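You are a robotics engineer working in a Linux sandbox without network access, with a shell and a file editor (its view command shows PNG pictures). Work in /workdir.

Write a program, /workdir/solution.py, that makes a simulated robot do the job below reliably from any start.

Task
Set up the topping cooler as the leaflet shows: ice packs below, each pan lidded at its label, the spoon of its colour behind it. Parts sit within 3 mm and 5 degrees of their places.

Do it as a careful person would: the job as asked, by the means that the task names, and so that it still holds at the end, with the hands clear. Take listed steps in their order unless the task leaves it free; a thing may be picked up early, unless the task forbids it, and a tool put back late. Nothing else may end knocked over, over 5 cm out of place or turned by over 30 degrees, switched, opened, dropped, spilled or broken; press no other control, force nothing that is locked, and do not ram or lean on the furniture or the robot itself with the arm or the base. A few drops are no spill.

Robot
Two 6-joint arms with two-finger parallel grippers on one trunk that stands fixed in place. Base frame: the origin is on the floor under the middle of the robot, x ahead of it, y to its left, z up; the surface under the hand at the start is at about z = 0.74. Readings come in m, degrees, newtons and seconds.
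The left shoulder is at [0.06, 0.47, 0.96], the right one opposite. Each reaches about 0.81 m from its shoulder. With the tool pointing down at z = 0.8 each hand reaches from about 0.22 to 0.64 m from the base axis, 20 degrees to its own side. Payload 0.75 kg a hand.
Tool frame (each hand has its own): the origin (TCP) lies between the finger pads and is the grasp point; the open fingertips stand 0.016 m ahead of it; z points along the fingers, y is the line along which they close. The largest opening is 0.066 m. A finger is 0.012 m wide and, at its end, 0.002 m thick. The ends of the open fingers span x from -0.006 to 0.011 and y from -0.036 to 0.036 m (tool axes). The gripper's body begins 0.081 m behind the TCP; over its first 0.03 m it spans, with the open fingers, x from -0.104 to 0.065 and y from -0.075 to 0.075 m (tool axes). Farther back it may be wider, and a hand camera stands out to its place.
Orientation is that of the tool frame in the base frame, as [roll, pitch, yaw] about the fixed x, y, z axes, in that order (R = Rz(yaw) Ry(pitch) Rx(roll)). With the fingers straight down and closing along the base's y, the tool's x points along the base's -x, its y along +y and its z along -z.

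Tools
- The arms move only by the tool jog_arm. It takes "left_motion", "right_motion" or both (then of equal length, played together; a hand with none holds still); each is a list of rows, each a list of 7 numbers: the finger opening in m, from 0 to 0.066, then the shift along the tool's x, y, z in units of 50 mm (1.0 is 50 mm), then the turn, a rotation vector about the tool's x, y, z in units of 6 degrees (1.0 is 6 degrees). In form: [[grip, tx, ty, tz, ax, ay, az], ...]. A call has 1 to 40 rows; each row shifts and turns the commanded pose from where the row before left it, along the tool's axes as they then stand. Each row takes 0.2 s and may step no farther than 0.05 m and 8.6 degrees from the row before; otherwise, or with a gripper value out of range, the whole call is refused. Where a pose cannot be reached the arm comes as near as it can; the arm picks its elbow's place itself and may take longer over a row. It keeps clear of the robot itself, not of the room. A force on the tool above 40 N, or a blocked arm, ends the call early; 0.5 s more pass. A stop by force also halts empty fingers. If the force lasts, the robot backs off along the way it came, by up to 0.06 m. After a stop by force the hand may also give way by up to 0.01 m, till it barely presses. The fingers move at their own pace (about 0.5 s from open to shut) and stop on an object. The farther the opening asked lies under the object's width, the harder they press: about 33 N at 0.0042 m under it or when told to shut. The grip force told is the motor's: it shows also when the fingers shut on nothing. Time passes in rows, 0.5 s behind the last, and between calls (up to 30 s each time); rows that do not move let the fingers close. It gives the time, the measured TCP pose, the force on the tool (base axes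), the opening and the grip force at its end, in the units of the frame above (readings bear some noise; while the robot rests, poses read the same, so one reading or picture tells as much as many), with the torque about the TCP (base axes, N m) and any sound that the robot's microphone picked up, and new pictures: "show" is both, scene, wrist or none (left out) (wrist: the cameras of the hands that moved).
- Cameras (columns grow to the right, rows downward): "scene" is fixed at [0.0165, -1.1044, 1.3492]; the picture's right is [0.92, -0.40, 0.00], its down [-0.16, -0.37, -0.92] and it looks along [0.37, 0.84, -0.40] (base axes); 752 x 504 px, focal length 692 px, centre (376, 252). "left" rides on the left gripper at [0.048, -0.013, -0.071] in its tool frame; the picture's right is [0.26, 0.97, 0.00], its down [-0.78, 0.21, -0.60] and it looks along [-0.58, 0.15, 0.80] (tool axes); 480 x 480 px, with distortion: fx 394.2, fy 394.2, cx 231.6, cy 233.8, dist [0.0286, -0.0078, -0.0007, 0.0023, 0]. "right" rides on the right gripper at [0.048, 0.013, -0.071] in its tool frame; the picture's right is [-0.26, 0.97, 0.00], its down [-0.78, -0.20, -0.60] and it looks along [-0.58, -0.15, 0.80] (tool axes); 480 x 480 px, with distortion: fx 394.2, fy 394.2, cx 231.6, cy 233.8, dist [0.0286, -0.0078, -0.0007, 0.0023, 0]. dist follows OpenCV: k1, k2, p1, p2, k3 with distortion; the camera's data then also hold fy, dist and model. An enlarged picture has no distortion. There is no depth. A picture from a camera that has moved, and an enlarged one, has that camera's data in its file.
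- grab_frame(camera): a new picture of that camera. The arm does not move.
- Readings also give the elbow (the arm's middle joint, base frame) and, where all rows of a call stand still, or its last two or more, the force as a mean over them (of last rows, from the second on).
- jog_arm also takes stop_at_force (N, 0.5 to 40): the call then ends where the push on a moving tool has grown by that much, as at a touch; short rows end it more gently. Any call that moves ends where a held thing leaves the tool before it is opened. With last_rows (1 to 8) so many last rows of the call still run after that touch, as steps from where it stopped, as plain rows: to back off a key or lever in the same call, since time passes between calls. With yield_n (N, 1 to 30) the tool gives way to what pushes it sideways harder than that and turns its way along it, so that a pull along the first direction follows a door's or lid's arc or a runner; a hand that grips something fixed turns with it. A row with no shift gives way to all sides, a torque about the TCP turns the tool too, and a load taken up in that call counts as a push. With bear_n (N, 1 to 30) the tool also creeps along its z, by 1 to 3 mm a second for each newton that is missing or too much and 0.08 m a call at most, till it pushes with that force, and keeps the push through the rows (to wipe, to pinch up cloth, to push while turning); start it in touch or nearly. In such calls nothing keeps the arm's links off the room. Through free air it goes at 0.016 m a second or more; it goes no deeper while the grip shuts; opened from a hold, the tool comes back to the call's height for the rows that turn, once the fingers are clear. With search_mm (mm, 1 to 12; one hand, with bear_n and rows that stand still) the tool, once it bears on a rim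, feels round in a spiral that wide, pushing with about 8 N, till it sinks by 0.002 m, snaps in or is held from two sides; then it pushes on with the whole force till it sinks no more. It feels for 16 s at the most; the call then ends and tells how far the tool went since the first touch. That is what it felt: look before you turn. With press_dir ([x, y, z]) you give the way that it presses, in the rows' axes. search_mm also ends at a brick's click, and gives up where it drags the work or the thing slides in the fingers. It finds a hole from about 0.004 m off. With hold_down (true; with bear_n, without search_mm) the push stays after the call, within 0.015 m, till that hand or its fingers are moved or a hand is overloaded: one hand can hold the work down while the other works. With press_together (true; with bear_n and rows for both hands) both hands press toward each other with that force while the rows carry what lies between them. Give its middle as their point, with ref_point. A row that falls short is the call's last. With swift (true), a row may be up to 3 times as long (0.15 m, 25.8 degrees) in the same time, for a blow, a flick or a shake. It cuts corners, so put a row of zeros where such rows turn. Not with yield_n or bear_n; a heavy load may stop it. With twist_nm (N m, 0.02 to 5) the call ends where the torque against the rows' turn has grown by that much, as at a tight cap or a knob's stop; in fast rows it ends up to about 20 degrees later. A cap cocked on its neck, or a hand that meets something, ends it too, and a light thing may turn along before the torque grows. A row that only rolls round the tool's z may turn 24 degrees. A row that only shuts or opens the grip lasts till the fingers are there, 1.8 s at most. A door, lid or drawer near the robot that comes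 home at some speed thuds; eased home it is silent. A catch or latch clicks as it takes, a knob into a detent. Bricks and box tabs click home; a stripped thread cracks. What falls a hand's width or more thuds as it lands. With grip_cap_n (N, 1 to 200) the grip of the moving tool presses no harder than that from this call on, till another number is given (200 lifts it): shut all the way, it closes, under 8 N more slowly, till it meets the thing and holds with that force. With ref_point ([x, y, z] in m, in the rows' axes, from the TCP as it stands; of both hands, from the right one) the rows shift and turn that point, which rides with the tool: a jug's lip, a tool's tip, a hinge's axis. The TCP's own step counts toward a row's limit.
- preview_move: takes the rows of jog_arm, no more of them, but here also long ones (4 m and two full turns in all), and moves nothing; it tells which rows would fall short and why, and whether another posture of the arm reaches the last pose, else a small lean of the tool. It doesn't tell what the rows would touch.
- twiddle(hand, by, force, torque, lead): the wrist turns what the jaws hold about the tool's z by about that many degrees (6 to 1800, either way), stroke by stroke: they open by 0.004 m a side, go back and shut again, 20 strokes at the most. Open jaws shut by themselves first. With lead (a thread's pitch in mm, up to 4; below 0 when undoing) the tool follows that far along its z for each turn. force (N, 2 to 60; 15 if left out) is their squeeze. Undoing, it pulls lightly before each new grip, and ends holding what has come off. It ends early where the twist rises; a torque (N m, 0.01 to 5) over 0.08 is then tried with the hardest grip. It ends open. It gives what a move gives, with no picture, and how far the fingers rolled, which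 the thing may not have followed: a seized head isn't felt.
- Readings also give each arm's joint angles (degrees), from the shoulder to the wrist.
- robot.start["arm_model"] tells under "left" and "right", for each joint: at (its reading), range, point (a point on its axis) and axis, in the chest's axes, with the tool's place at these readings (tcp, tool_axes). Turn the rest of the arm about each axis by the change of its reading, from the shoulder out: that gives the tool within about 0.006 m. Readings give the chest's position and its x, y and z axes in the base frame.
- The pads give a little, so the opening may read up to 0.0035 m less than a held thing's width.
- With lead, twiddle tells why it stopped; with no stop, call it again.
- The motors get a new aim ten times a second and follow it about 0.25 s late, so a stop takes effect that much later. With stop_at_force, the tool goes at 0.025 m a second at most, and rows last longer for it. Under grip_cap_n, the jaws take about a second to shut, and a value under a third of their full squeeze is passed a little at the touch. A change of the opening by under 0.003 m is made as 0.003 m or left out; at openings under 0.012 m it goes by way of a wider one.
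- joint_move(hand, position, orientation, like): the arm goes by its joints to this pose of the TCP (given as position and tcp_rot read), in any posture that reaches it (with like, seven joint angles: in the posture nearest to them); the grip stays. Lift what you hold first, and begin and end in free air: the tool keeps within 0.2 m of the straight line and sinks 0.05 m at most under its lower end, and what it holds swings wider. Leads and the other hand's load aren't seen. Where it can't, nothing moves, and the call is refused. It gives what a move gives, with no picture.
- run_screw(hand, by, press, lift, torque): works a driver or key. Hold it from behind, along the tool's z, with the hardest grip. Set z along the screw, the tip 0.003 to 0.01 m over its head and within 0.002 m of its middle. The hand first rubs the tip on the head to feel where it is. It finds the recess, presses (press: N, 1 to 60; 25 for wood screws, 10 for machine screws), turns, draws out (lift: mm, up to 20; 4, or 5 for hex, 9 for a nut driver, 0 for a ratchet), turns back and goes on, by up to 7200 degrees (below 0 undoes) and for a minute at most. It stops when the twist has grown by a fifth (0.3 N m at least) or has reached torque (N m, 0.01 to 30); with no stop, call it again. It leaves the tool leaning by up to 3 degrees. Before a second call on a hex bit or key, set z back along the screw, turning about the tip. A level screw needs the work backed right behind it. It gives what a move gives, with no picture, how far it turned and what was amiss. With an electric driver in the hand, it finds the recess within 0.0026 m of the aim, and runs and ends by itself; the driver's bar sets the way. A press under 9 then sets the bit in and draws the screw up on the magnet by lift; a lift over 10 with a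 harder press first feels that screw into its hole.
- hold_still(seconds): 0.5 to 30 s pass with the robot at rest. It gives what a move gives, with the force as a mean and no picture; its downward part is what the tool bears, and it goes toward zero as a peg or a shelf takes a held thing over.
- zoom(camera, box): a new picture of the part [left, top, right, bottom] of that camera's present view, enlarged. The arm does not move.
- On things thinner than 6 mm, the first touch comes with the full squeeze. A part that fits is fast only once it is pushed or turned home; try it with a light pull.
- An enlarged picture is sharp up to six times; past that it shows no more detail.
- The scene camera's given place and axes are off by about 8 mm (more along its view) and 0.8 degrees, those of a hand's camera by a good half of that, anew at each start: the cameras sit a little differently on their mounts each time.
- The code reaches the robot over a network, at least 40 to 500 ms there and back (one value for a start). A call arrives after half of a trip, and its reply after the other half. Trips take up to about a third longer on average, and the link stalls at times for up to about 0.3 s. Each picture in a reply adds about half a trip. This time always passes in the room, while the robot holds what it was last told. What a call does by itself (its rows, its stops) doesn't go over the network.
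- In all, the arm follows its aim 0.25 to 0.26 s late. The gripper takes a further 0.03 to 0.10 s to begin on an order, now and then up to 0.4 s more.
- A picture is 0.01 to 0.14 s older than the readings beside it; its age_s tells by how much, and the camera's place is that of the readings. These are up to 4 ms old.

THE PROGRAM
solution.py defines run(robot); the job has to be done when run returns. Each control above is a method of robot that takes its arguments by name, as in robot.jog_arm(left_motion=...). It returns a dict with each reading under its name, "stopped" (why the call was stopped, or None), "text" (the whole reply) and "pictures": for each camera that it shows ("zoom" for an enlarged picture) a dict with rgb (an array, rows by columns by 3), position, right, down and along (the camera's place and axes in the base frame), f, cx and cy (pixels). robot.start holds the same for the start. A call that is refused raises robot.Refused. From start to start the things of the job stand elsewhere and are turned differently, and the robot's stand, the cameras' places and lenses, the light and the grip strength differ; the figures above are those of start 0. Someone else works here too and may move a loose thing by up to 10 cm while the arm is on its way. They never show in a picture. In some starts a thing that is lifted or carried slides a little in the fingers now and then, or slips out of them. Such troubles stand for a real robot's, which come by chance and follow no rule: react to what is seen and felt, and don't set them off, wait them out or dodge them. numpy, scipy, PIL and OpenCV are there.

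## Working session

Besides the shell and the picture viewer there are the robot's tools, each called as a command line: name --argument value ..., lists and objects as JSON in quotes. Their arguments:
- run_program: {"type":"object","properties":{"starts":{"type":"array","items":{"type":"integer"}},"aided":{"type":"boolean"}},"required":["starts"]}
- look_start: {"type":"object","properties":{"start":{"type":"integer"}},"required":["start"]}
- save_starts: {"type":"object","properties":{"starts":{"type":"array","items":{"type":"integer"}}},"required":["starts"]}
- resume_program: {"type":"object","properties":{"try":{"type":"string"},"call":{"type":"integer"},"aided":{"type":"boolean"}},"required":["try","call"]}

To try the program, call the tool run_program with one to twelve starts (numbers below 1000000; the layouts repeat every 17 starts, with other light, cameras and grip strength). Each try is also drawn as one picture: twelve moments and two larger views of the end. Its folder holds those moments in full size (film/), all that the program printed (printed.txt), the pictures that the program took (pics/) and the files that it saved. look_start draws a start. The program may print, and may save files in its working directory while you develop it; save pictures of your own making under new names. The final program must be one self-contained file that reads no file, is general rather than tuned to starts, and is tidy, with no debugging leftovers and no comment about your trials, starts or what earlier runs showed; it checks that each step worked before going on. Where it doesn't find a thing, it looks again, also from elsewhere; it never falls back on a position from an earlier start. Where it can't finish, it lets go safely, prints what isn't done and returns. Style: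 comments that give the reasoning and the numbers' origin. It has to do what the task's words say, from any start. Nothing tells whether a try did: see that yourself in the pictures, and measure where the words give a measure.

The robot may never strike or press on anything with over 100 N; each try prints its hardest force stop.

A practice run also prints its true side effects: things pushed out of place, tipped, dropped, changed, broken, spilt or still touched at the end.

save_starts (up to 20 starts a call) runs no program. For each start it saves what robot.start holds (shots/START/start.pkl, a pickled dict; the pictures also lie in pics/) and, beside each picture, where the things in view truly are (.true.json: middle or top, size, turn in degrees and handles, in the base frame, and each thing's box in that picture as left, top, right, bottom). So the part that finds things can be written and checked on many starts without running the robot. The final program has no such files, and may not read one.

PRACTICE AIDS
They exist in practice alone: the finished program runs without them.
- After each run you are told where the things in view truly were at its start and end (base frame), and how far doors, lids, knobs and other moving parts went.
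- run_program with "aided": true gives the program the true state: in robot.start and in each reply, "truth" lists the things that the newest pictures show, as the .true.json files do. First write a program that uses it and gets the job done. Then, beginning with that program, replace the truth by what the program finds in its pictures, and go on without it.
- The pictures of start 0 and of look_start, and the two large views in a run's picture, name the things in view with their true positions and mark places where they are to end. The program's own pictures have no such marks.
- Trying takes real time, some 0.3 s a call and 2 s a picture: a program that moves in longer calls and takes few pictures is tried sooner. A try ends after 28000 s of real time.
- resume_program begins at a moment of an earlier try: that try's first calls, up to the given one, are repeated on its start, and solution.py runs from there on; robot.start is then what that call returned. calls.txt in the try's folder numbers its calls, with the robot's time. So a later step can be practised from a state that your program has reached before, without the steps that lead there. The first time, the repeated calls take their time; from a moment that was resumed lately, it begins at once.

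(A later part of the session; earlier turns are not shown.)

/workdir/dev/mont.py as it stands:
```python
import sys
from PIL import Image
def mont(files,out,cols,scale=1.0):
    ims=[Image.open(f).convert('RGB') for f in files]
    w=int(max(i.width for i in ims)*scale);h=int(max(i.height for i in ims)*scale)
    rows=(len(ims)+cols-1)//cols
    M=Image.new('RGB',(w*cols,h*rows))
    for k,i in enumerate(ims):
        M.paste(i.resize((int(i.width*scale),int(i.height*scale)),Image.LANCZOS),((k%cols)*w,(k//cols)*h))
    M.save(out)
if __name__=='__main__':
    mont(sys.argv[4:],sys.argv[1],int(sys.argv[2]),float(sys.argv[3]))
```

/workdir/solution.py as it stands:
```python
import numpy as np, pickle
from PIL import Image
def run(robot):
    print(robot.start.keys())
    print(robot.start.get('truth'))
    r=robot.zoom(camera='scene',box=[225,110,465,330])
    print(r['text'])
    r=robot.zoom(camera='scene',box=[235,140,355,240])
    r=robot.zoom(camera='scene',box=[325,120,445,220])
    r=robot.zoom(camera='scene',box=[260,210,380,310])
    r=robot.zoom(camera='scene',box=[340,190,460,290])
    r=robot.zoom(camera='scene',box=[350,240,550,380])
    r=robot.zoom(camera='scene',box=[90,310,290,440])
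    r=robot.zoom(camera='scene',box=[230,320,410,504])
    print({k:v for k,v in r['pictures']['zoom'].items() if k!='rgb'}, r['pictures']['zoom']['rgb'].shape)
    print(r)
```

View /workdir/dev/m1.png

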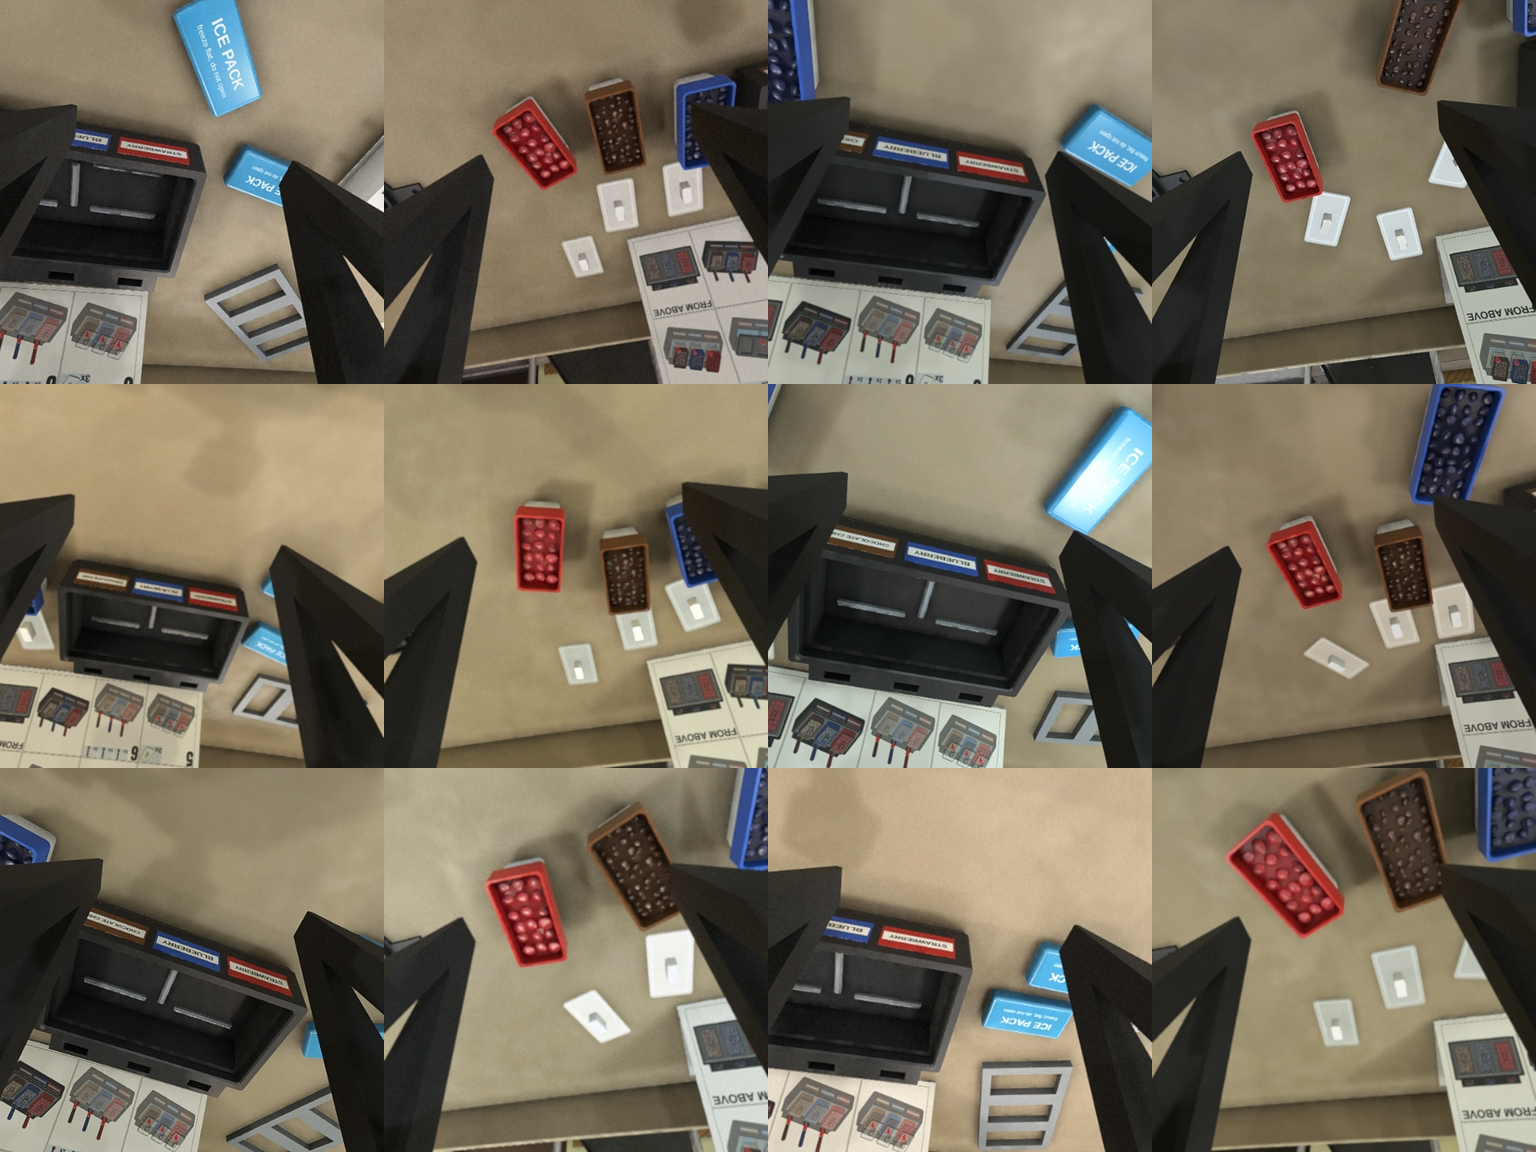

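```bash
cd /workdir; cat > dev/base.py <<'E'
import numpy as np, pickle, time, json
from scipy.spatial.transform import Rotation as Rot
np.set_printoptions(precision=4,suppress=True,linewidth=160)
def pose(p,R):
    T=np.eye(4);T[:3,:3]=R;T[:3,3]=p;return T
def rpy(a): return Rot.from_euler('xyz',a,degrees=True).as_matrix()
def rv(v): return Rot.from_rotvec(v).as_matrix()
def logR(R): return Rot.from_matrix(R).as_rotvec()
def inv(T): return pose(-T[:3,:3].T@T[:3,3],T[:3,:3].T)
def tool(yaw,tilt=0,side=0):
    "yaw: heading in which the fingers lean by tilt"
    return rpy([0,0,yaw])@rpy([0,-tilt,0])@rpy([side,0,0])@np.diag([-1.,1,-1])
def reading(r,h): return pose(r[h+'_position'],rpy(r[h+'_tcp_rot']))
class Dev:
    def __init__(s,robot):
        s.robot=robot; s.r=robot.start; s.cmd={h:reading(s.r,h) for h in('left','right')}; s.grip={'left':0.066,'right':0.066}; s.log=[]
    def note(s,tag,r):
        s.r=r
        d={k:v for k,v in r.items() if k not in('text',)}
        d['tag']=tag; d['cmd']={h:c.copy() for h,c in s.cmd.items()}
        s.log.append(d); return r
    def save(s): pickle.dump((s.robot.start,s.log),open('log.pkl','wb'))
    def rows(s,h,T,step=0.03,turn=6):
        A=s.cmd[h]; d=T[:3,3]-A[:3,3]; w=logR(A[:3,:3].T@T[:3,:3])
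        n=int(max(1,np.ceil(np.linalg.norm(d)/step),np.ceil(np.degrees(np.linalg.norm(w))/turn)))
        out=[]
        for i in range(n):
            R=A[:3,:3]@rv(w*i/n)
            out.append([s.grip[h],*(R.T@d/n/0.05),*(np.degrees(w)/n/6)])
        return [[float(x) for x in r] for r in out]
    def go(s,h,T,tag='',step=0.03,turn=6,**kw):
        rows=s.rows(h,T,step,turn)
        while rows:
            r=s.robot.jog_arm(**{h+'_motion':rows[:40]},**kw); rows=rows[40:]
        s.cmd[h]=T.copy()
        if r['stopped']: print('STOPPED',r['stopped'])
        return s.note(tag,r)
    def err(s,h,T):
        M=reading(s.r,h); return np.r_[(M[:3,3]-T[:3,3])*1e3,np.degrees(logR(M[:3,:3]@T[:3,:3].T))]
    def fingers(s,h,w,**kw):
        s.grip[h]=w
        return s.note('fingers',s.robot.jog_arm(**{h+'_motion':[[w,0,0,0,0,0,0]]},**kw))
    def pic(s,c,tag=''): return s.note(tag,s.robot.grab_frame(camera=c))
    def zoom(s,c,box,tag=''): return s.note(tag,s.robot.zoom(camera=c,box=[int(b) for b in box]))
E
cat > dev/e1.py <<'E'
def run(robot):
    import os
    print(os.getcwd(), os.path.exists('/workdir/dev/base.py'), [m for m in dir(robot) if not m.startswith('_')])
    D=Dev(robot)
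    r=robot.preview_move(left_motion=[[0.066,0,0,0,0,0,0]]); print(r['text'])
    r=robot.preview_move(left_motion=[[0.066,-10,0,0,0,0,0]]); print(r['text'])
    for i in range(3):
        D.go('left',D.cmd['left']); print('still',D.err('left',D.cmd['left']),D.r['time_s'])
    print(D.r['text'])
    D.go('right',pose([0.35,-0.35,1.05],tool(0)))
    C=np.array([0.544,0.12,0.74])
    for p,R in [([0.40,0.12,0.98],tool(0)),([0.47,0.12,1.0],tool(0,-20)),([0.50,0.15,0.98],tool(0,-30)),([0.50,0.25,0.95],tool(-90,0)),([0.45,0.22,0.90],tool(-45,0)),([0.40,0.12,0.86],tool(0,10)),([0.52,0.17,0.88],tool(0,0))]:
        T=pose(p,R); D.go('left',T,show='wrist',tag='cooler'); print(p,D.err('left',T),D.r['time_s'],D.r['left_joint angles'],D.r['left_contact_force'])
        D.go('left',T); print('   again',D.err('left',T))
    print(D.r['text'])
    T=pose([0.47,0.2,0.98],tool(0));D.go('left',T)
    for k in range(8):
        T=T.copy();T[0,3]+=0.001; D.go('left',T); print('x+1',D.err('left',T), D.r['left_position'])
    for k in range(8):
        T=T.copy();T[1,3]+=0.001; D.go('left',T); print('y+1',D.err('left',T), D.r['left_position'])
    for k in range(8):
        T=T.copy();T[1,3]-=0.001; D.go('left',T); print('y-1',D.err('left',T), D.r['left_position'])
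    for k in range(8):
        T=T.copy();T[2,3]-=0.001; D.go('left',T); print('z-1',D.err('left',T), D.r['left_position'])
    for k in range(8):
        T=T.copy();T[2,3]+=0.001; D.go('left',T); print('z+1',D.err('left',T), D.r['left_position'])
    D.save()
E
cat dev/base.py dev/e1.py > solution.py
```

```text
(no output)
```

run_program --starts '[4]' --aided true

```text
start 4: the program ran to its end; ended at 62 s after 61 calls; force stops 0; side effects: none; picture: runs/004_start4/film.png
truly, at the start (base frame, m): ice pack middle [0.35, 0.244, 0.75], turned -14.0 degrees; ice pack middle [0.54, 0.345, 0.75], turned -68.0 degrees; pan frame middle [0.717, 0.484, 0.746], turned 98.0 degrees; strawberry pan middle [0.471, -0.262, 0.77], turned -87.0 degrees; topping lid middle [0.64, -0.085, 0.753], turned -90.0 degrees; red topping spoon middle [0.429, 0.478, 0.81], turned -103.0 degrees; blueberry pan middle [0.376, -0.073, 0.77], turned -112.0 degrees; topping lid middle [0.64, -0.176, 0.753], turned -87.0 degrees; blue topping spoon middle [0.473, 0.467, 0.81], turned -103.0 degrees; chocolate chip pan middle [0.512, -0.144, 0.77], turned -92.0 degrees; topping lid middle [0.7, -0.295, 0.753], turned -56.0 degrees; brown topping spoon middle [0.385, 0.488, 0.81], turned -103.0 degrees; topping cooler middle [0.544, 0.12, 0.776], turned -90.0 degrees; spoon drying stand middle [0.425, 0.479, 0.765], turned -103.0 degrees
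truly, at the end (base frame, m): ice pack middle [0.35, 0.244, 0.75], turned -14.0 degrees; ice pack middle [0.54, 0.345, 0.75], turned -68.0 degrees; pan frame middle [0.717, 0.484, 0.746], turned 98.0 degrees; strawberry pan middle [0.471, -0.262, 0.77], turned -87.0 degrees; topping lid middle [0.64, -0.085, 0.753], turned -90.0 degrees; red topping spoon middle [0.429, 0.478, 0.81], turned -103.0 degrees; blueberry pan middle [0.376, -0.073, 0.77], turned -112.0 degrees; topping lid middle [0.64, -0.176, 0.753], turned -87.0 degrees; blue topping spoon middle [0.473, 0.467, 0.81], turned -103.0 degrees; chocolate chip pan middle [0.512, -0.144, 0.77], turned -92.0 degrees; topping lid middle [0.7, -0.295, 0.753], turned -56.0 degrees; brown topping spoon middle [0.385, 0.488, 0.81], turned -103.0 degrees; topping cooler middle [0.544, 0.12, 0.776], turned -90.0 degrees; spoon drying stand middle [0.425, 0.479, 0.765], turned -103.0 degrees; topping cooler leaflet middle [0.817, 0.083, 0.873], turned -93.0 degrees; black waffle grid middle [0.52, -0.6, 0.749], turned -90.0 degrees
0.1739, 0.9788]
y+1 [-54.6    -26.8     -0.8      0.1988 -15.1      0.0264] [0.4234, 0.1752, 0.9792]
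y+1 [-54.3    -27.3     -0.8      0.1988 -15.1      0.0264] [0.4237, 0.1757, 0.9792]
y+1 [-54.1    -28.2     -0.7      0.1988 -15.1      0.0264] [0.4239, 0.1758, 0.9793]
y+1 [-53.4    -29.1      0.3      0.0994 -15.2      0.0133] [0.4246, 0.1759, 0.9803]
y+1 [-52.6    -29.4      0.3      0.0134 -15.3      0.0994] [0.4254, 0.1766, 0.9803]
y+1 [-53.6 -29.2   0.8   0.  -15.3  -0. ] [0.4244, 0.1778, 0.9808]
y+1 [-53.7 -30.    0.8   0.  -15.3  -0. ] [0.4243, 0.178, 0.9808]
y-1 [-53.8 -28.9   0.8   0.  -15.3  -0. ] [0.4242, 0.1781, 0.9808]
y-1 [-53.8 -27.8   0.8   0.  -15.3  -0. ] [0.4242, 0.1782, 0.9808]
y-1 [-53.8 -26.7   0.8   0.  -15.3  -0. ] [0.4242, 0.1783, 0.9808]
y-1 [-53.8 -25.7   0.9   0.  -15.2  -0. ] [0.4242, 0.1783, 0.9809]
y-1 [-53.9 -24.6   0.9   0.  -15.2  -0. ] [0.4241, 0.1784, 0.9809]
y-1 [-53.9 -23.7   1.1   0.  -15.2  -0. ] [0.4241, 0.1783, 0.9811]
y-1 [-53.8    -22.8      1.2      0.0133 -15.2      0.0994] [0.4242, 0.1782, 0.9812]
y-1 [-53.4    -22.4      3.2     -0.0861 -15.3001   0.0861] [0.4246, 0.1776, 0.9832]
z-1 [-53.3    -22.5      4.4     -0.0727 -15.3002   0.1855] [0.4247, 0.1775, 0.9834]
z-1 [-53.1    -23.       5.7     -0.1719 -15.4003   0.1719] [0.4249, 0.177, 0.9837]
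z-1 [-52.8    -23.3      6.8     -0.2711 -15.5005   0.1582] [0.4252, 0.1767, 0.9838]
z-1 [-52.4    -23.7      7.7     -0.3703 -15.6006   0.1443] [0.4256, 0.1763, 0.9837]
z-1 [-52.     -24.4      7.4     -0.3839 -15.6003   0.0449] [0.426, 0.1756, 0.9824]
z-1 [-51.3    -25.1      8.3     -0.4832 -15.7003   0.0309] [0.4267, 0.1749, 0.9823]
z-1 [-51.3    -25.3      7.8     -0.3839 -15.6003   0.0449] [0.4267, 0.1747, 0.9808]
z-1 [-50.6    -25.7      8.2     -0.5824 -15.8004   0.0166] [0.4274, 0.1743, 0.9802]
z+1 [-50.5    -25.8      7.2     -0.5824 -15.8004   0.0166] [0.4275, 0.1742, 0.9802]
z+1 [-50.8    -25.5      6.1     -0.4832 -15.7003   0.0309] [0.4272, 0.1745, 0.9801]
z+1 [-51.1    -25.2      5.      -0.3839 -15.6003   0.0449] [0.4269, 0.1748, 0.98]
z+1 [-51.5    -24.9      4.2     -0.2846 -15.5002   0.0588] [0.4265, 0.1751, 0.9802]
z+1 [-51.7    -24.7      3.2     -0.1854 -15.4002   0.0725] [0.4263, 0.1753, 0.9802]
z+1 [-51.8    -24.5      2.1     -0.0861 -15.3001   0.0861] [0.4262, 0.1755, 0.9801]
z+1 [-52.2    -24.1      1.1      0.0133 -15.2      0.0994] [0.4258, 0.1759, 0.9801]
z+1 [-52.5    -23.9      0.       0.1126 -15.0999   0.1126] [0.4255, 0.1761, 0.98]
```

```bash
cd /workdir; head -90 runs/004_start4/printed.txt | cut -c1-260; ls runs/004_start4 runs/004_start4/pics
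```

```text
/workdir/runs/004_start4 True ['Refused', 'start']
every row is in reach
left hand would fall short: row 1 (row 1: the arm is stretched; short by 0.36 m and 0.0 degrees; no clear posture reaches the last pose from here)
still [-0.2    -0.2     0.      0.0002  0.1     0.    ] 1.2
still [-0.2    -0.2     0.      0.0002  0.1     0.    ] 2.0
still [-0.2    -0.1     0.      0.0002  0.1     0.    ] 2.9
time_s: 2.9
left_position: [0.339, 0.097, 0.9718]
left_tcp_rot: [178.9, -0.9, 179.9]
left_contact_force: [-0.1, 0.9, -0.5]
left_mean force: [-0.15, 0.12, 0.11]
left_torque: [0.0, -0.02, 0.01]
left_gripper_width: 0.0661
left_finger_force: 0.0
left_joint angles: [53.2, 23.3, 0.0, 74.5, 0.1, 83.6, 53.0]
left_elbow: [0.164, 0.3309, 1.212]
right_position: [0.3132, -0.1643, 1.0449]
right_tcp_rot: [-179.1, -0.8, -179.9]
right_contact_force: [-0.8, -0.9, -1.1]
right_mean force: [-0.63, -1.12, -0.91]
right_torque: [0.05, -0.02, 0.02]
right_gripper_width: 0.0661
right_finger_force: 0.1
right_joint angles: [50.4, 8.1, 0.0, 82.6, 0.1, 90.5, 50.1]
right_elbow: [0.1248, -0.3921, 1.2491]
left joints allow a turn about the tool's z of: [220.0, -120.0]
chest position: [-0.0001, 0.0, 0.9601]
chest axes: [[1.0, 0.0, 0.0], [0.0, 1.0, 0.0], [0.0, 0.0, 1.0]]
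[0.4, 0.12, 0.98] [-0.3     2.5     0.5    -0.1    -0.0003  0.3   ] 6.3 [45.6, 26.4, 0.0, 67.8, 0.2, 85.8, 45.8] [-4.8, 5.5, -1.9]
   again [-0.2     2.2     0.7    -0.2003  0.0995  0.3002]
[0.47, 0.12, 1.0] [-21.7      0.      -3.9     -0.011   -6.3     -0.1998] 8.5 [38.8, 52.6, 0.0, 19.0, 9.7, 118.9, 42.5] [-5.9, 3.7, -1.7]
   again [-21.7     -0.3     -3.4     -0.112   -6.1997  -0.2706]
[0.5, 0.15, 0.98] [-50.8    -28.7     14.9     -0.2259 -15.3995  -0.2221] 10.4 [38.4, 54.7, 0.0, 15.1, 10.7, 121.3, 42.8] [-3.5, 2.0, -0.1]
   again [-50.7    -28.6     15.      -0.2259 -15.3995  -0.2221]
[0.5, 0.25, 0.95] [-44.6    -29.4      7.4      0.039  -14.9      0.2983] 15.2 [36.0, 15.4, 0.0, 90.7, -9.9, 62.2, -50.0] [4.6, -3.9, -0.3]
   again [-45.2    -29.       7.2     -0.1857 -15.1002   0.1258]
[0.45, 0.22, 0.9] [-26.5    -26.       7.3     -0.8345 -15.9225   0.2179] 18.4 [41.5, 16.5, 0.0, 99.4, -12.5, 52.2, 3.3] [1.4, -0.4, 2.0]
   again [-26.6    -25.9      6.9     -0.892  -15.9928   0.3268]
[0.4, 0.12, 0.86] [-15.4    -22.2     -9.8      0.1777 -15.4001  -0.0384] 21.7 [57.3, 27.9, 0.0, 95.8, -30.1, 46.2, 76.5] [-2.0, 4.7, 1.0]
   again [-14.6    -22.9     -9.7      0.0274 -15.7      0.1987]
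[0.52, 0.17, 0.88] [-29.7    -27.7     21.      -0.072  -15.7002   0.185 ] 24.4 [41.0, 32.6, 0.0, 74.3, -11.5, 61.6, 45.6] [-6.1, 4.6, -0.3]
   again [-30.3    -28.3     21.      -0.2576 -15.5007   0.2576]
time_s: 25.4
left_position: [0.4897, 0.1417, 0.901]
left_tcp_rot: [-179.7, 15.5, -179.7]
left_contact_force: [-4.4, 4.2, 0.0]
left_mean force: [-4.5, 3.99, -0.22]
left_torque: [0.02, -0.03, 0.05]
left_gripper_width: 0.0661
left_finger_force: 0.0
left_joint angles: [41.0, 32.7, 0.0, 74.2, -11.2, 61.6, 45.5]
left_elbow: [0.2201, 0.3308, 1.1798]
right_position: [0.3506, -0.3483, 1.0489]
right_tcp_rot: [179.7, -0.3, -180.0]
right_contact_force: [1.7, 1.6, -0.5]
right_mean force: [2.12, 1.15, 0.17]
right_torque: [-0.02, -0.03, -0.06]
right_gripper_width: 0.0661
right_finger_force: 0.0
right_joint angles: [22.5, -8.2, 0.0, 101.4, 0.4, 87.0, 22.4]
right_elbow: [0.075, -0.464, 1.2648]
left joints allow a turn about the tool's z of: [220.0, -130.0]
chest position: [-0.0001, 0.0, 0.9601]
chest axes: [[1.0, 0.0, 0.0], [0.0, 1.0, 0.0], [0.0, 0.0, 1.0]]
x+1 [-48.9    -29.7     -1.5     -0.0727 -15.3002   0.1855] [0.4221, 0.1703, 0.9785]
x+1 [-50.3    -29.3     -1.5     -0.0861 -15.3001   0.0861] [0.4217, 0.1707, 0.9785]
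x+1 [-51.8    -28.9     -1.8     -0.0861 -15.2001   0.0861] [0.4212, 0.1711, 0.9782]
x+1 [-52.9    -28.8     -1.7     -0.0861 -15.2001   0.0861] [0.4211, 0.1712, 0.9783]
x+1 [-53.9    -28.8     -1.6      0.0133 -15.2      0.0994] [0.4211, 0.1712, 0.9784]
x+1 [-55.1    -27.9     -1.7      0.0994 -15.1      0.0132] [0.4209, 0.1721, 0.9783]
x+1 [-55.2    -26.9     -1.6      0.1988 -15.1      0.0264] [0.4218, 0.1731, 0.9784]
x+1 [-56.1    -26.6     -1.4      0.1988 -15.1      0.0264] [0.4219, 0.1734, 0.9786]
y+1 [-55.7    -27.1     -1.2      0.1988 -15.1      0.0264] [0.4223, 0.1739, 0.9788]
y+1 [-54.6    -26.8     -0.8      0.1988 -15.1      0.0264] [0.4234, 0.1752, 0.9792]
y+1 [-54.3    -27.3     -0.8      0.1988 -15.1      0.0264] [0.4237, 0.1757, 0.9792]
y+1 [-54.1    -28.2     -0.7      0.1988 -15.1      0.0264] [0.4239, 0.1758, 0.9793]
y+1 [-53.4    -29.1      0.3      0.0994 -15.2      0.0133] [0.4246, 0.1759, 0.9803]
y+1 [-52.6    -29.4      0.3      0.0134 -15.3      0.0994] [0.4254, 0.1766, 0.9803]
y+1 [-53.6 -29.2   0.8   0.  -15.3  -0. ] [0.4244, 0.1778, 0.9808]
y+1 [-53.7 -30.    0.8   0.  -15.3  -0. ] [0.4243, 0.178, 0.9808]
y-1 [-53.8 -28.9   0.8   0.  -15.3  -0. ] [0.4242, 0.1781, 0.9808]
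y-1 [-53.8 -27.8   0.8   0.  -15.3  -0. ] [0.4242, 0.1782, 0.9808]
y-1 [-53.8 -26.7   0.8   0.  -15.3  -0. ] [0.4242, 0.1783, 0.9808]
y-1 [-53.8 -25.7   0.9   0.  -15.2  -0. ] [0.4242, 0.1783, 0.9809]
y-1 [-53.9 -24.6   0.9   0.  -15.2  -0. ] [0.4241, 0.1784, 0.9809]
y-1 [-53.9 -23.7   1.1   0.  -15.2  -0. ] [0.4241, 0.1783, 0.9811]
y-1 [-53.8    -22.8      1.2      0.0133 -15.2      0.0994] [0.4242, 0.1782, 0.9812]
y-1 [-53.4    -22.4      3.2     -0.0861 -15.3001   0.0861] [0.4246, 0.1776, 0.9832]
z-1 [-53.3    -22.5      4.4     -0.0727 -15.3002   0.1855] [0.4247, 0.1775, 0.9834]
z-1 [-53.1    -23.       5.7     -0.1719 -15.4003   0.1719] [0.4249, 0.177, 0.9837]
runs/004_start4:
calls.txt
film
film.png
log.pkl
pics
printed.txt
solution.py

runs/004_start4/pics:
000_left.json
000_left.png
000_right.json
000_right.png
000_scene.json
000_scene.png
007_left.json
007_left.png
010_left.json
010_left.png
012_left.json
012_left.png
015_left.json
015_left.png
017_left.json
017_left.png
020_left.json
020_left.png
022_left.json
022_left.png
```

```bash
cd /workdir; python3 dev/mont.py dev/m1.png 3 1 runs/004_start4/pics/0{10,12,15,17,20,22}_left.png; cat runs/004_start4/calls.txt | head -12
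```

```text
1 0.1 s preview_move
2 0.3 s preview_move
3 1.2 s jog_arm
4 2.0 s jog_arm
5 2.9 s jog_arm
6 5.0 s jog_arm
7 6.3 s jog_arm
8 7.2 s jog_arm
9 8.5 s jog_arm
10 9.5 s jog_arm
11 10.4 s jog_arm
12 11.3 s jog_arm
```

View /workdir/dev/m1.png

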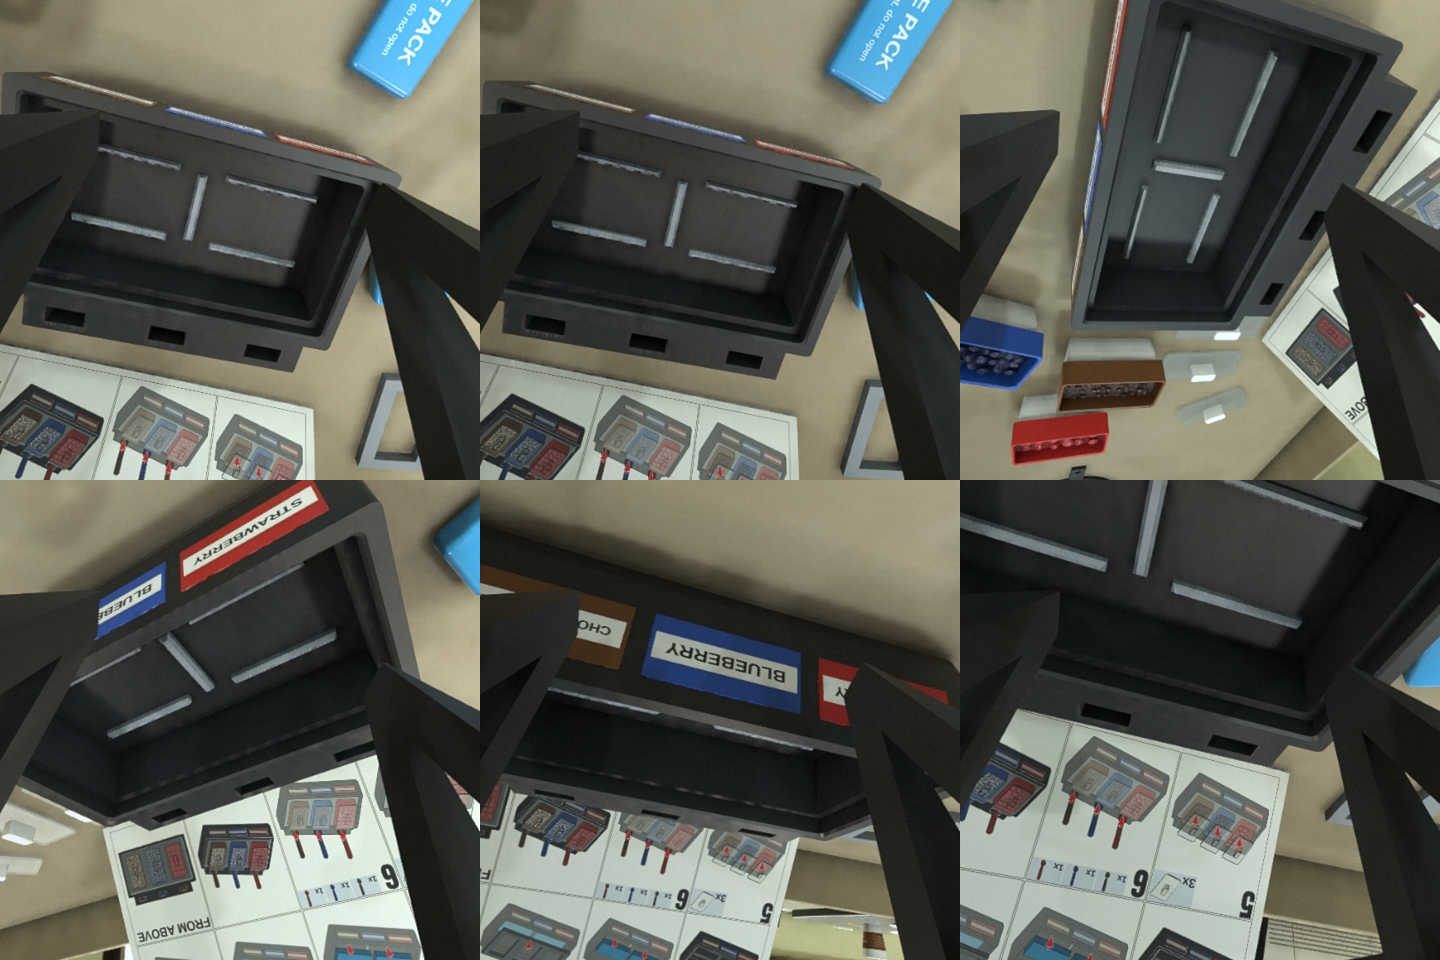

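```bash
cd /workdir; cat >> dev/base.py <<'E'
SH={'left':np.array([0.06,0.47,0.96]),'right':np.array([0.06,-0.47,0.96])}
SG={'left':-1,'right':1}
def Rz(a): c,s=np.cos(a),np.sin(a); return np.array([[c,-s,0],[s,c,0],[0,0,1.]])
def Ry(a): c,s=np.cos(a),np.sin(a); return np.array([[c,0,s],[0,1.,0],[-s,0,c]])
UP=np.array([0.06,0,0.3]);FORE=0.3;HAND=0.2
def fk(h,q):
    q=np.radians(q);s=SG[h]
    A=Rz(s*q[0]);F=A@Ry(q[1]+q[2]);W=SH[h]+A@Ry(q[1])@UP+F[:,2]*FORE
    R=F@Rz(s*q[3])@Ry(q[4])@Rz(s*q[5])
    return pose(W+R[:,2]*HAND,R)
def ik(h,T):
    s=SG[h];R=T[:3,:3];W=T[:3,3]-HAND*R[:,2]-SH[h]
    az=np.arctan2(W[1],W[0]);r=np.hypot(W[0],W[1]);d=np.linalg.norm(W);L=np.linalg.norm(UP)
    if d>L+FORE-1e-4: return None
    e=np.arctan2(W[2],r);a=np.arccos((L*L+d*d-FORE**2)/(2*L*d));b=np.arccos((FORE**2+d*d-L*L)/(2*FORE*d))
    q1=np.arctan2(UP[2],UP[0])-(e+a);q12=np.pi/2-(e-b)
    M=(Rz(az)@Ry(q12)).T@R
    q4=np.arccos(np.clip(M[2,2],-1,1));q3=np.arctan2(M[1,2],M[0,2]);q5=np.arctan2(M[2,1],-M[2,0])
    return np.degrees([s*az,q1,q12-q1,s*q3,q4,s*q5])
def okq(q): return q is not None and -104<q[1]<68 and 18<q[2]<175 and abs(q[3])<170 and q[4]<123 and abs(q[5])<170
def qread(r,h): return np.array(r[h+'_joint angles'])[[0,1,3,4,5,6]]
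E
cat > dev/t1.py <<'E'
from base import *
st,log=pickle.load(open('../runs/004_start4/log.pkl','rb'))
for d in log[::6]:
    for h in ('left','right'):
        q=qread(d,h);T=reading(d,h);F=fk(h,q)
        print(h,(F[:3,3]-T[:3,3])*1e3,np.degrees(logR(F[:3,:3].T@T[:3,:3])),ik(h,T)-q)
for d in log:
    if 'left' in d.get('pictures',{}):
        p=d['pictures']['left'];C=pose(p['position'],np.c_[p['right'],p['down'],p['along']])
        X=inv(reading(d,'left'))@C; print(X[:3].ravel())
E
cd dev; python3 t1.py
```

```text
left [-0.0678 -0.3354 -0.6535] [-0.0402 -0.0201 -0.0795] [-0.014  -0.0513 -0.0443 -0.0409  0.1157  0.0702]
right [ 0.1894  0.1554 -0.3838] [-0.0347 -0.0091  0.0925] [-0.001  -0.0709  0.0212  0.0152  0.0173  0.0917]
left [ 0.1788 -0.1993 -1.1331] [ 0.0503 -0.0411 -0.0093] [-0.0096 -0.1235  0.0077  0.0195  0.0514  0.0265]
right [ 0.1588  0.4162 -0.4096] [-0.0075 -0.1376 -0.0215] [-0.0296 -0.1464  0.0761 -0.0458 -0.0595 -0.0482]
left [ 0.2974 -0.1916 -0.0676] [-0.0243 -0.015  -0.0691] [ 0.0185 -0.0715  0.1005 -0.0413 -0.0383  0.1172]
right [ 0.4804  0.2029 -0.1792] [-0.0074 -0.0376  0.079 ] [ 0.0041 -0.1239  0.0965 -0.0075 -0.0102  0.0837]
left [ 0.6133  0.0613 -0.2604] [ 0.0192 -0.084  -0.0569] [ 0.0824 -0.13    0.1552 -0.0716 -0.0797  0.1687]
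right [ 0.6003 -0.109  -0.2498] [-0.0069 -0.0371 -0.021 ] [ 0.0648 -0.1227  0.0814 -0.0076  0.0039  0.0445]
left [ 0.0009 -0.2855 -0.6239] [ 0.0269 -0.1302 -0.0012] [ 0.0043 -0.1301  0.0917 -0.0817 -0.0694  0.0297]
right [ 0.5567 -0.0682  0.2006] [ 0.0312  0.0554 -0.0203] [ 0.0549 -0.0481  0.0891 -0.0076  0.0217  0.0348]
left [ 0.2695 -0.7464  0.2228] [-0.1076 -0.0503 -0.0294] [ 0.0043 -0.0979  0.1957 -0.1281 -0.0512  0.1   ]
right [ 0.1746  0.4102 -0.4185] [ 0.0855 -0.0751 -0.0262] [ 0.0115 -0.0878  0.0118 -0.1078  0.0391 -0.0086]
left [ 0.4559 -0.3571  0.0877] [-0.0471 -0.0442  0.0603] [ 0.0366 -0.1032  0.1751 -0.083  -0.0599  0.02  ]
right [ 0.2746  0.5102 -0.5185] [-0.0145 -0.0751 -0.0263] [-0.0571 -0.1381  0.0459 -0.0153  0.0177 -0.0818]
left [ 0.4182  0.046  -0.2458] [ 0.0526 -0.028   0.0356] [ 0.0335 -0.0972  0.0984  0.0105 -0.0523 -0.007 ]
right [ 0.1309  0.5509 -0.0691] [0.0236 0.0174 0.0746] [-0.074  -0.0462  0.0353 -0.0154  0.0366  0.0015]
left [ 0.0644 -0.2972 -0.6914] [-0.0226 -0.0239 -0.0944] [-0.008  -0.0743 -0.0221 -0.0261  0.093   0.0797]
right [ 0.2309  0.6509 -0.2691] [ 0.0236 -0.0826  0.0738] [-0.0597 -0.133   0.0879 -0.0534 -0.0219  0.0173]
left [ 0.2036 -0.3674 -0.5991] [ 0.0548 -0.1072 -0.1318] [-0.0028 -0.1701  0.1516 -0.0416 -0.0959  0.142 ]
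right [ 0.5426  0.244  -0.3691] [ 0.0236 -0.0826  0.0738] [ 0.0303 -0.1589  0.096  -0.0533 -0.0047  0.1074]
[ 0.2572 -0.7753 -0.5768  0.0483  0.9664  0.2076  0.152  -0.0128  0.0019 -0.5965  0.8026 -0.0707]
[ 0.2571 -0.7748 -0.5775  0.0483  0.9663  0.207   0.1525 -0.0128  0.0014 -0.5974  0.8019 -0.0704]
[ 0.2562 -0.7751 -0.5777  0.0487  0.9666  0.2066  0.1515 -0.0131  0.002  -0.5973  0.8021 -0.0705]
[ 0.2572 -0.7744 -0.578   0.0478  0.9663  0.2061  0.1541 -0.0132 -0.0002 -0.5981  0.8014 -0.0706]
[ 0.257  -0.7742 -0.5785  0.0483  0.9664  0.2068  0.1528 -0.0134  0.0012 -0.5983  0.8012 -0.0709]
[ 0.2576 -0.7746 -0.5776  0.0486  0.9663  0.2074  0.1529 -0.0128  0.0013 -0.5975  0.802  -0.0707]
[ 0.2578 -0.7753 -0.5766  0.0485  0.9663  0.2078  0.1524 -0.013   0.0017 -0.5964  0.8027 -0.0706]
```

```bash
cd /workdir; sed -i 's/UP=np.array(\[0.06,0,0.3\])/UP=np.array([0.05955,0,0.3])/' dev/base.py; cat >> dev/base.py <<'E'
def camtool(h):
    s=-SG[h]
    R=np.array([[0.2572*s,-0.7748,-0.5775],[0.9664,0.207*s,0.1525*s],[0.0014*s,-0.5974,0.802]])
    U,_,V=np.linalg.svd(R); return pose([0.0483,-0.013*s,-0.0706],U@V)
def look_pose(h,target,yaw,tilt,dist,pix=(231.6,200)):
    R=tool(yaw,tilt);X=camtool(h);ray=R@X[:3,:3]@np.array([(pix[0]-231.6)/394.2,(pix[1]-233.8)/394.2,1]);ray/=np.linalg.norm(ray)
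    return pose(np.array(target)-ray*dist-R@X[:3,3],R)
def pathok(h,A,B):
    w=logR(A[:3,:3].T@B[:3,:3]);q0=None
    for t in np.linspace(0,1,15):
        q=ik(h,pose(A[:3,3]*(1-t)+B[:3,3]*t,A[:3,:3]@rv(w*t)))
        if not okq(q) or q[4]<12: return False
    return True
def truth(r,name): return [t for t in r['truth'] if t['name']==name]
E
cat > dev/e2.py <<'E'
def run(robot):
    D=Dev(robot); rng=np.random.default_rng(0)
    C=np.array(truth(robot.start,'topping cooler')[0]['centre'])
    home={'left':pose([0.33,0.33,1.02],tool(0)),'right':pose([0.33,-0.33,1.02],tool(0))}
    for h in home: D.go(h,home[h])
    for h in ('left','right'):
        n=0
        while n<14:
            T=look_pose(h,C+[-0.01,0,0],rng.uniform(-100,30)*(-SG[h]),rng.uniform(-25,25),rng.uniform(0.2,0.36),(231,170))
            if T[2,3]<0.9 or not pathok(h,D.cmd[h],T) or not pathok(h,home[h],T): continue
            D.go(h,T,show='wrist',tag='cooler');n+=1;print(h,n,D.err(h,T).round(1),qread(D.r,h))
        D.go(h,home[h])
    h='left';T=look_pose(h,C,-20,0,0.27,(231,170));D.go(h,T);q0=ik(h,T);print(q0)
    for j in range(6):
        sc=0.5 if j<3 else 1
        for k,o in enumerate([2,4,3.5,3,2.5,2,1,0,-2,-4,-3.5,-3,-2.5,-2,-1,0]):
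            q=q0.copy();q[j]+=o*sc
            D.go(h,fk(h,q),tag=f'j{j}',**({'show':'wrist'} if k in(1,7,9,15) else {}))
            print(j,o*sc,(ik(h,reading(D.r,h))-q).round(2),D.r['left_mean force'] if 'left_mean force' in D.r else D.r['left_contact_force'])
    D.save()
E
cat dev/base.py dev/e2.py > solution.py
```

```text
(no output)
```

run_program --starts '[13]' --aided true

```text
start 13: the program ran to its end; ended at 186 s after 129 calls; force stops 0; side effects: none; picture: runs/005_start13/film.png
truly, at the start (base frame, m): ice pack middle [0.417, 0.304, 0.75], turned -50.0 degrees; ice pack middle [0.546, 0.302, 0.75], turned -77.0 degrees; pan frame middle [0.745, 0.328, 0.746], turned 105.0 degrees; strawberry pan middle [0.522, -0.307, 0.77], turned -96.0 degrees; topping lid middle [0.631, -0.136, 0.753], turned -76.0 degrees; red topping spoon middle [0.538, 0.479, 0.81], turned -56.0 degrees; blueberry pan middle [0.453, -0.137, 0.77], turned -105.0 degrees; topping lid middle [0.64, -0.227, 0.753], turned -90.0 degrees; blue topping spoon middle [0.576, 0.504, 0.81], turned -56.0 degrees; chocolate chip pan middle [0.495, -0.227, 0.77], turned -90.0 degrees; topping lid middle [0.685, -0.367, 0.753], turned -147.0 degrees; brown topping spoon middle [0.501, 0.454, 0.81], turned -56.0 degrees; topping cooler middle [0.544, 0.07, 0.776], turned -90.0 degrees
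truly, at the end (base frame, m): ice pack middle [0.417, 0.304, 0.75], turned -50.0 degrees; ice pack middle [0.546, 0.302, 0.75], turned -77.0 degrees; pan frame middle [0.745, 0.328, 0.746], turned 105.0 degrees; strawberry pan middle [0.522, -0.307, 0.77], turned -96.0 degrees; topping lid middle [0.631, -0.136, 0.753], turned -76.0 degrees; red topping spoon middle [0.538, 0.479, 0.81], turned -56.0 degrees; blueberry pan middle [0.453, -0.137, 0.77], turned -105.0 degrees; topping lid middle [0.64, -0.227, 0.753], turned -90.0 degrees; blue topping spoon middle [0.576, 0.504, 0.81], turned -56.0 degrees; chocolate chip pan middle [0.495, -0.227, 0.77], turned -90.0 degrees; topping lid middle [0.685, -0.367, 0.753], turned -147.0 degrees; brown topping spoon middle [0.501, 0.454, 0.81], turned -56.0 degrees; topping cooler middle [0.544, 0.07, 0.776], turned -90.0 degrees; topping cooler leaflet middle [0.827, -0.057, 0.873], turned -91.0 degrees; spoon drying stand middle [0.535, 0.477, 0.765], turned -56.0 degrees
2] [5.0, -5.7, -0.3]
3 0 [-0.12  1.59 -0.81  0.17  0.35 -0.1 ] [9.8, -8.7, 1.9]
3 -2 [-0.11  1.37 -1.62  0.23  1.24 -0.08] [-5.5, 4.7, -2.1]
3 -4 [-0.11  1.16 -2.07  0.4   1.28 -0.04] [-4.7, 3.8, -1.4]
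3 -3.5 [-0.13  1.46 -1.81 -0.15  0.85 -0.15] [6.1, -5.7, 2.1]
3 -3 [-0.1   1.36 -1.35 -0.15  0.6  -0.14] [0.3, -0.9, -1.0]
3 -2.5 [-0.11  1.29 -2.52 -0.15  1.51 -0.23] [-8.1, 7.9, -2.1]
3 -2 [-0.08  1.75 -3.37 -0.25  2.05 -0.16] [-6.8, 7.3, -1.7]
3 -1 [-0.07  1.74 -2.1  -0.3   0.93 -0.27] [-1.6, 0.1, -1.0]
3 0 [-0.08  2.09 -3.32 -0.02  1.67 -0.18] [5.2, -6.4, 1.6]
4 2 [-0.07  2.21 -3.14  0.03  1.76 -0.19] [6.3, -6.4, 1.5]
4 4 [-0.08  1.96 -2.22  0.07  0.92 -0.24] [3.8, -4.5, 0.8]
4 3.5 [-0.06  2.26 -4.34  0.03  2.39 -0.2 ] [2.4, -3.5, 1.5]
4 3 [-0.08  2.48 -2.72  0.1   1.45 -0.21] [7.4, -6.9, 1.5]
4 2.5 [-0.07  2.22 -3.09 -0.02  2.09 -0.22] [-5.1, 5.4, -2.0]
4 2 [-0.06  2.56 -3.2   0.01  1.9  -0.19] [7.5, -7.8, 0.3]
4 1 [-0.06  2.07 -3.38 -0.01  2.28 -0.18] [-6.5, 6.5, -1.8]
4 0 [-0.05  2.14 -2.87 -0.01  1.71 -0.16] [5.7, -3.6, 0.9]
4 -2 [-0.05  2.16 -3.59  0.06  2.32 -0.24] [0.8, -1.4, 0.5]
4 -4 [-0.06  2.46 -4.95  0.14  3.05 -0.18] [-4.7, 5.1, -1.1]
4 -3.5 [-0.06  2.67 -2.81 -0.02  1.35 -0.17] [9.7, -8.8, 1.1]
4 -3 [-0.04  2.36 -2.28  0.06  1.05 -0.25] [9.2, -9.8, 1.4]
4 -2.5 [-0.05  2.12 -1.66  0.03  0.61 -0.26] [8.9, -8.7, 2.5]
4 -2 [-0.07  2.19 -2.4   0.06  1.09 -0.26] [7.5, -8.0, 1.6]
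4 -1 [-0.04  1.91 -2.64  0.01  1.5  -0.24] [-5.5, 4.7, -1.9]
4 0 [-0.04  1.87 -2.51  0.19  1.33 -0.21] [1.9, -2.2, -0.8]
5 2 [-0.04  2.12 -2.77  0.17  1.23 -0.51] [6.9, -5.6, 2.2]
5 4 [-0.    1.91 -3.87  0.14  2.45 -0.58] [-4.6, 3.8, -0.2]
5 3.5 [-0.03  2.06 -2.48  0.19  1.22 -0.01] [3.5, -1.9, -0.3]
5 3 [-0.04  2.01 -2.43  0.19  1.45  0.18] [-3.0, 1.7, -1.3]
5 2.5 [-0.03  1.75 -3.37 -0.    2.07  0.07] [-6.3, 7.1, -1.7]
5 2 [-0.03  2.13 -3.8  -0.    2.11  0.47] [3.7, -4.4, 2.6]
5 1 [-0.06  2.22 -3.35  0.03  1.89  0.35] [6.1, -6.3, 1.6]
5 0 [-0.02  2.   -2.54 -0.03  1.21  0.17] [6.2, -7.3, 2.2]
5 -2 [-0.02  2.08 -2.7  -0.01  1.39  0.38] [1.1, -0.7, 0.9]
5 -4 [-0.04  2.01 -2.59  0.05  1.31  0.06] [1.5, -2.3, -0.8]
5 -3.5 [-0.03  2.15 -2.84  0.02  1.33 -0.43] [7.2, -6.5, 1.6]
5 -3 [-0.01  2.05 -3.95 -0.02  2.44 -0.72] [-7.8, 6.9, -2.4]
5 -2.5 [-0.    2.27 -3.63  0.06  2.08 -0.5 ] [0.4, 0.8, -0.7]
5 -2 [-0.02  2.29 -3.2  -0.03  1.67 -0.62] [5.9, -5.3, 1.7]
5 -1 [-0.02  2.21 -2.82  0.02  1.47 -0.62] [1.4, -0.6, -0.6]
5 0 [-0.03  2.22 -2.86  0.04  1.5  -0.42] [2.6, -1.7, -0.3]
```

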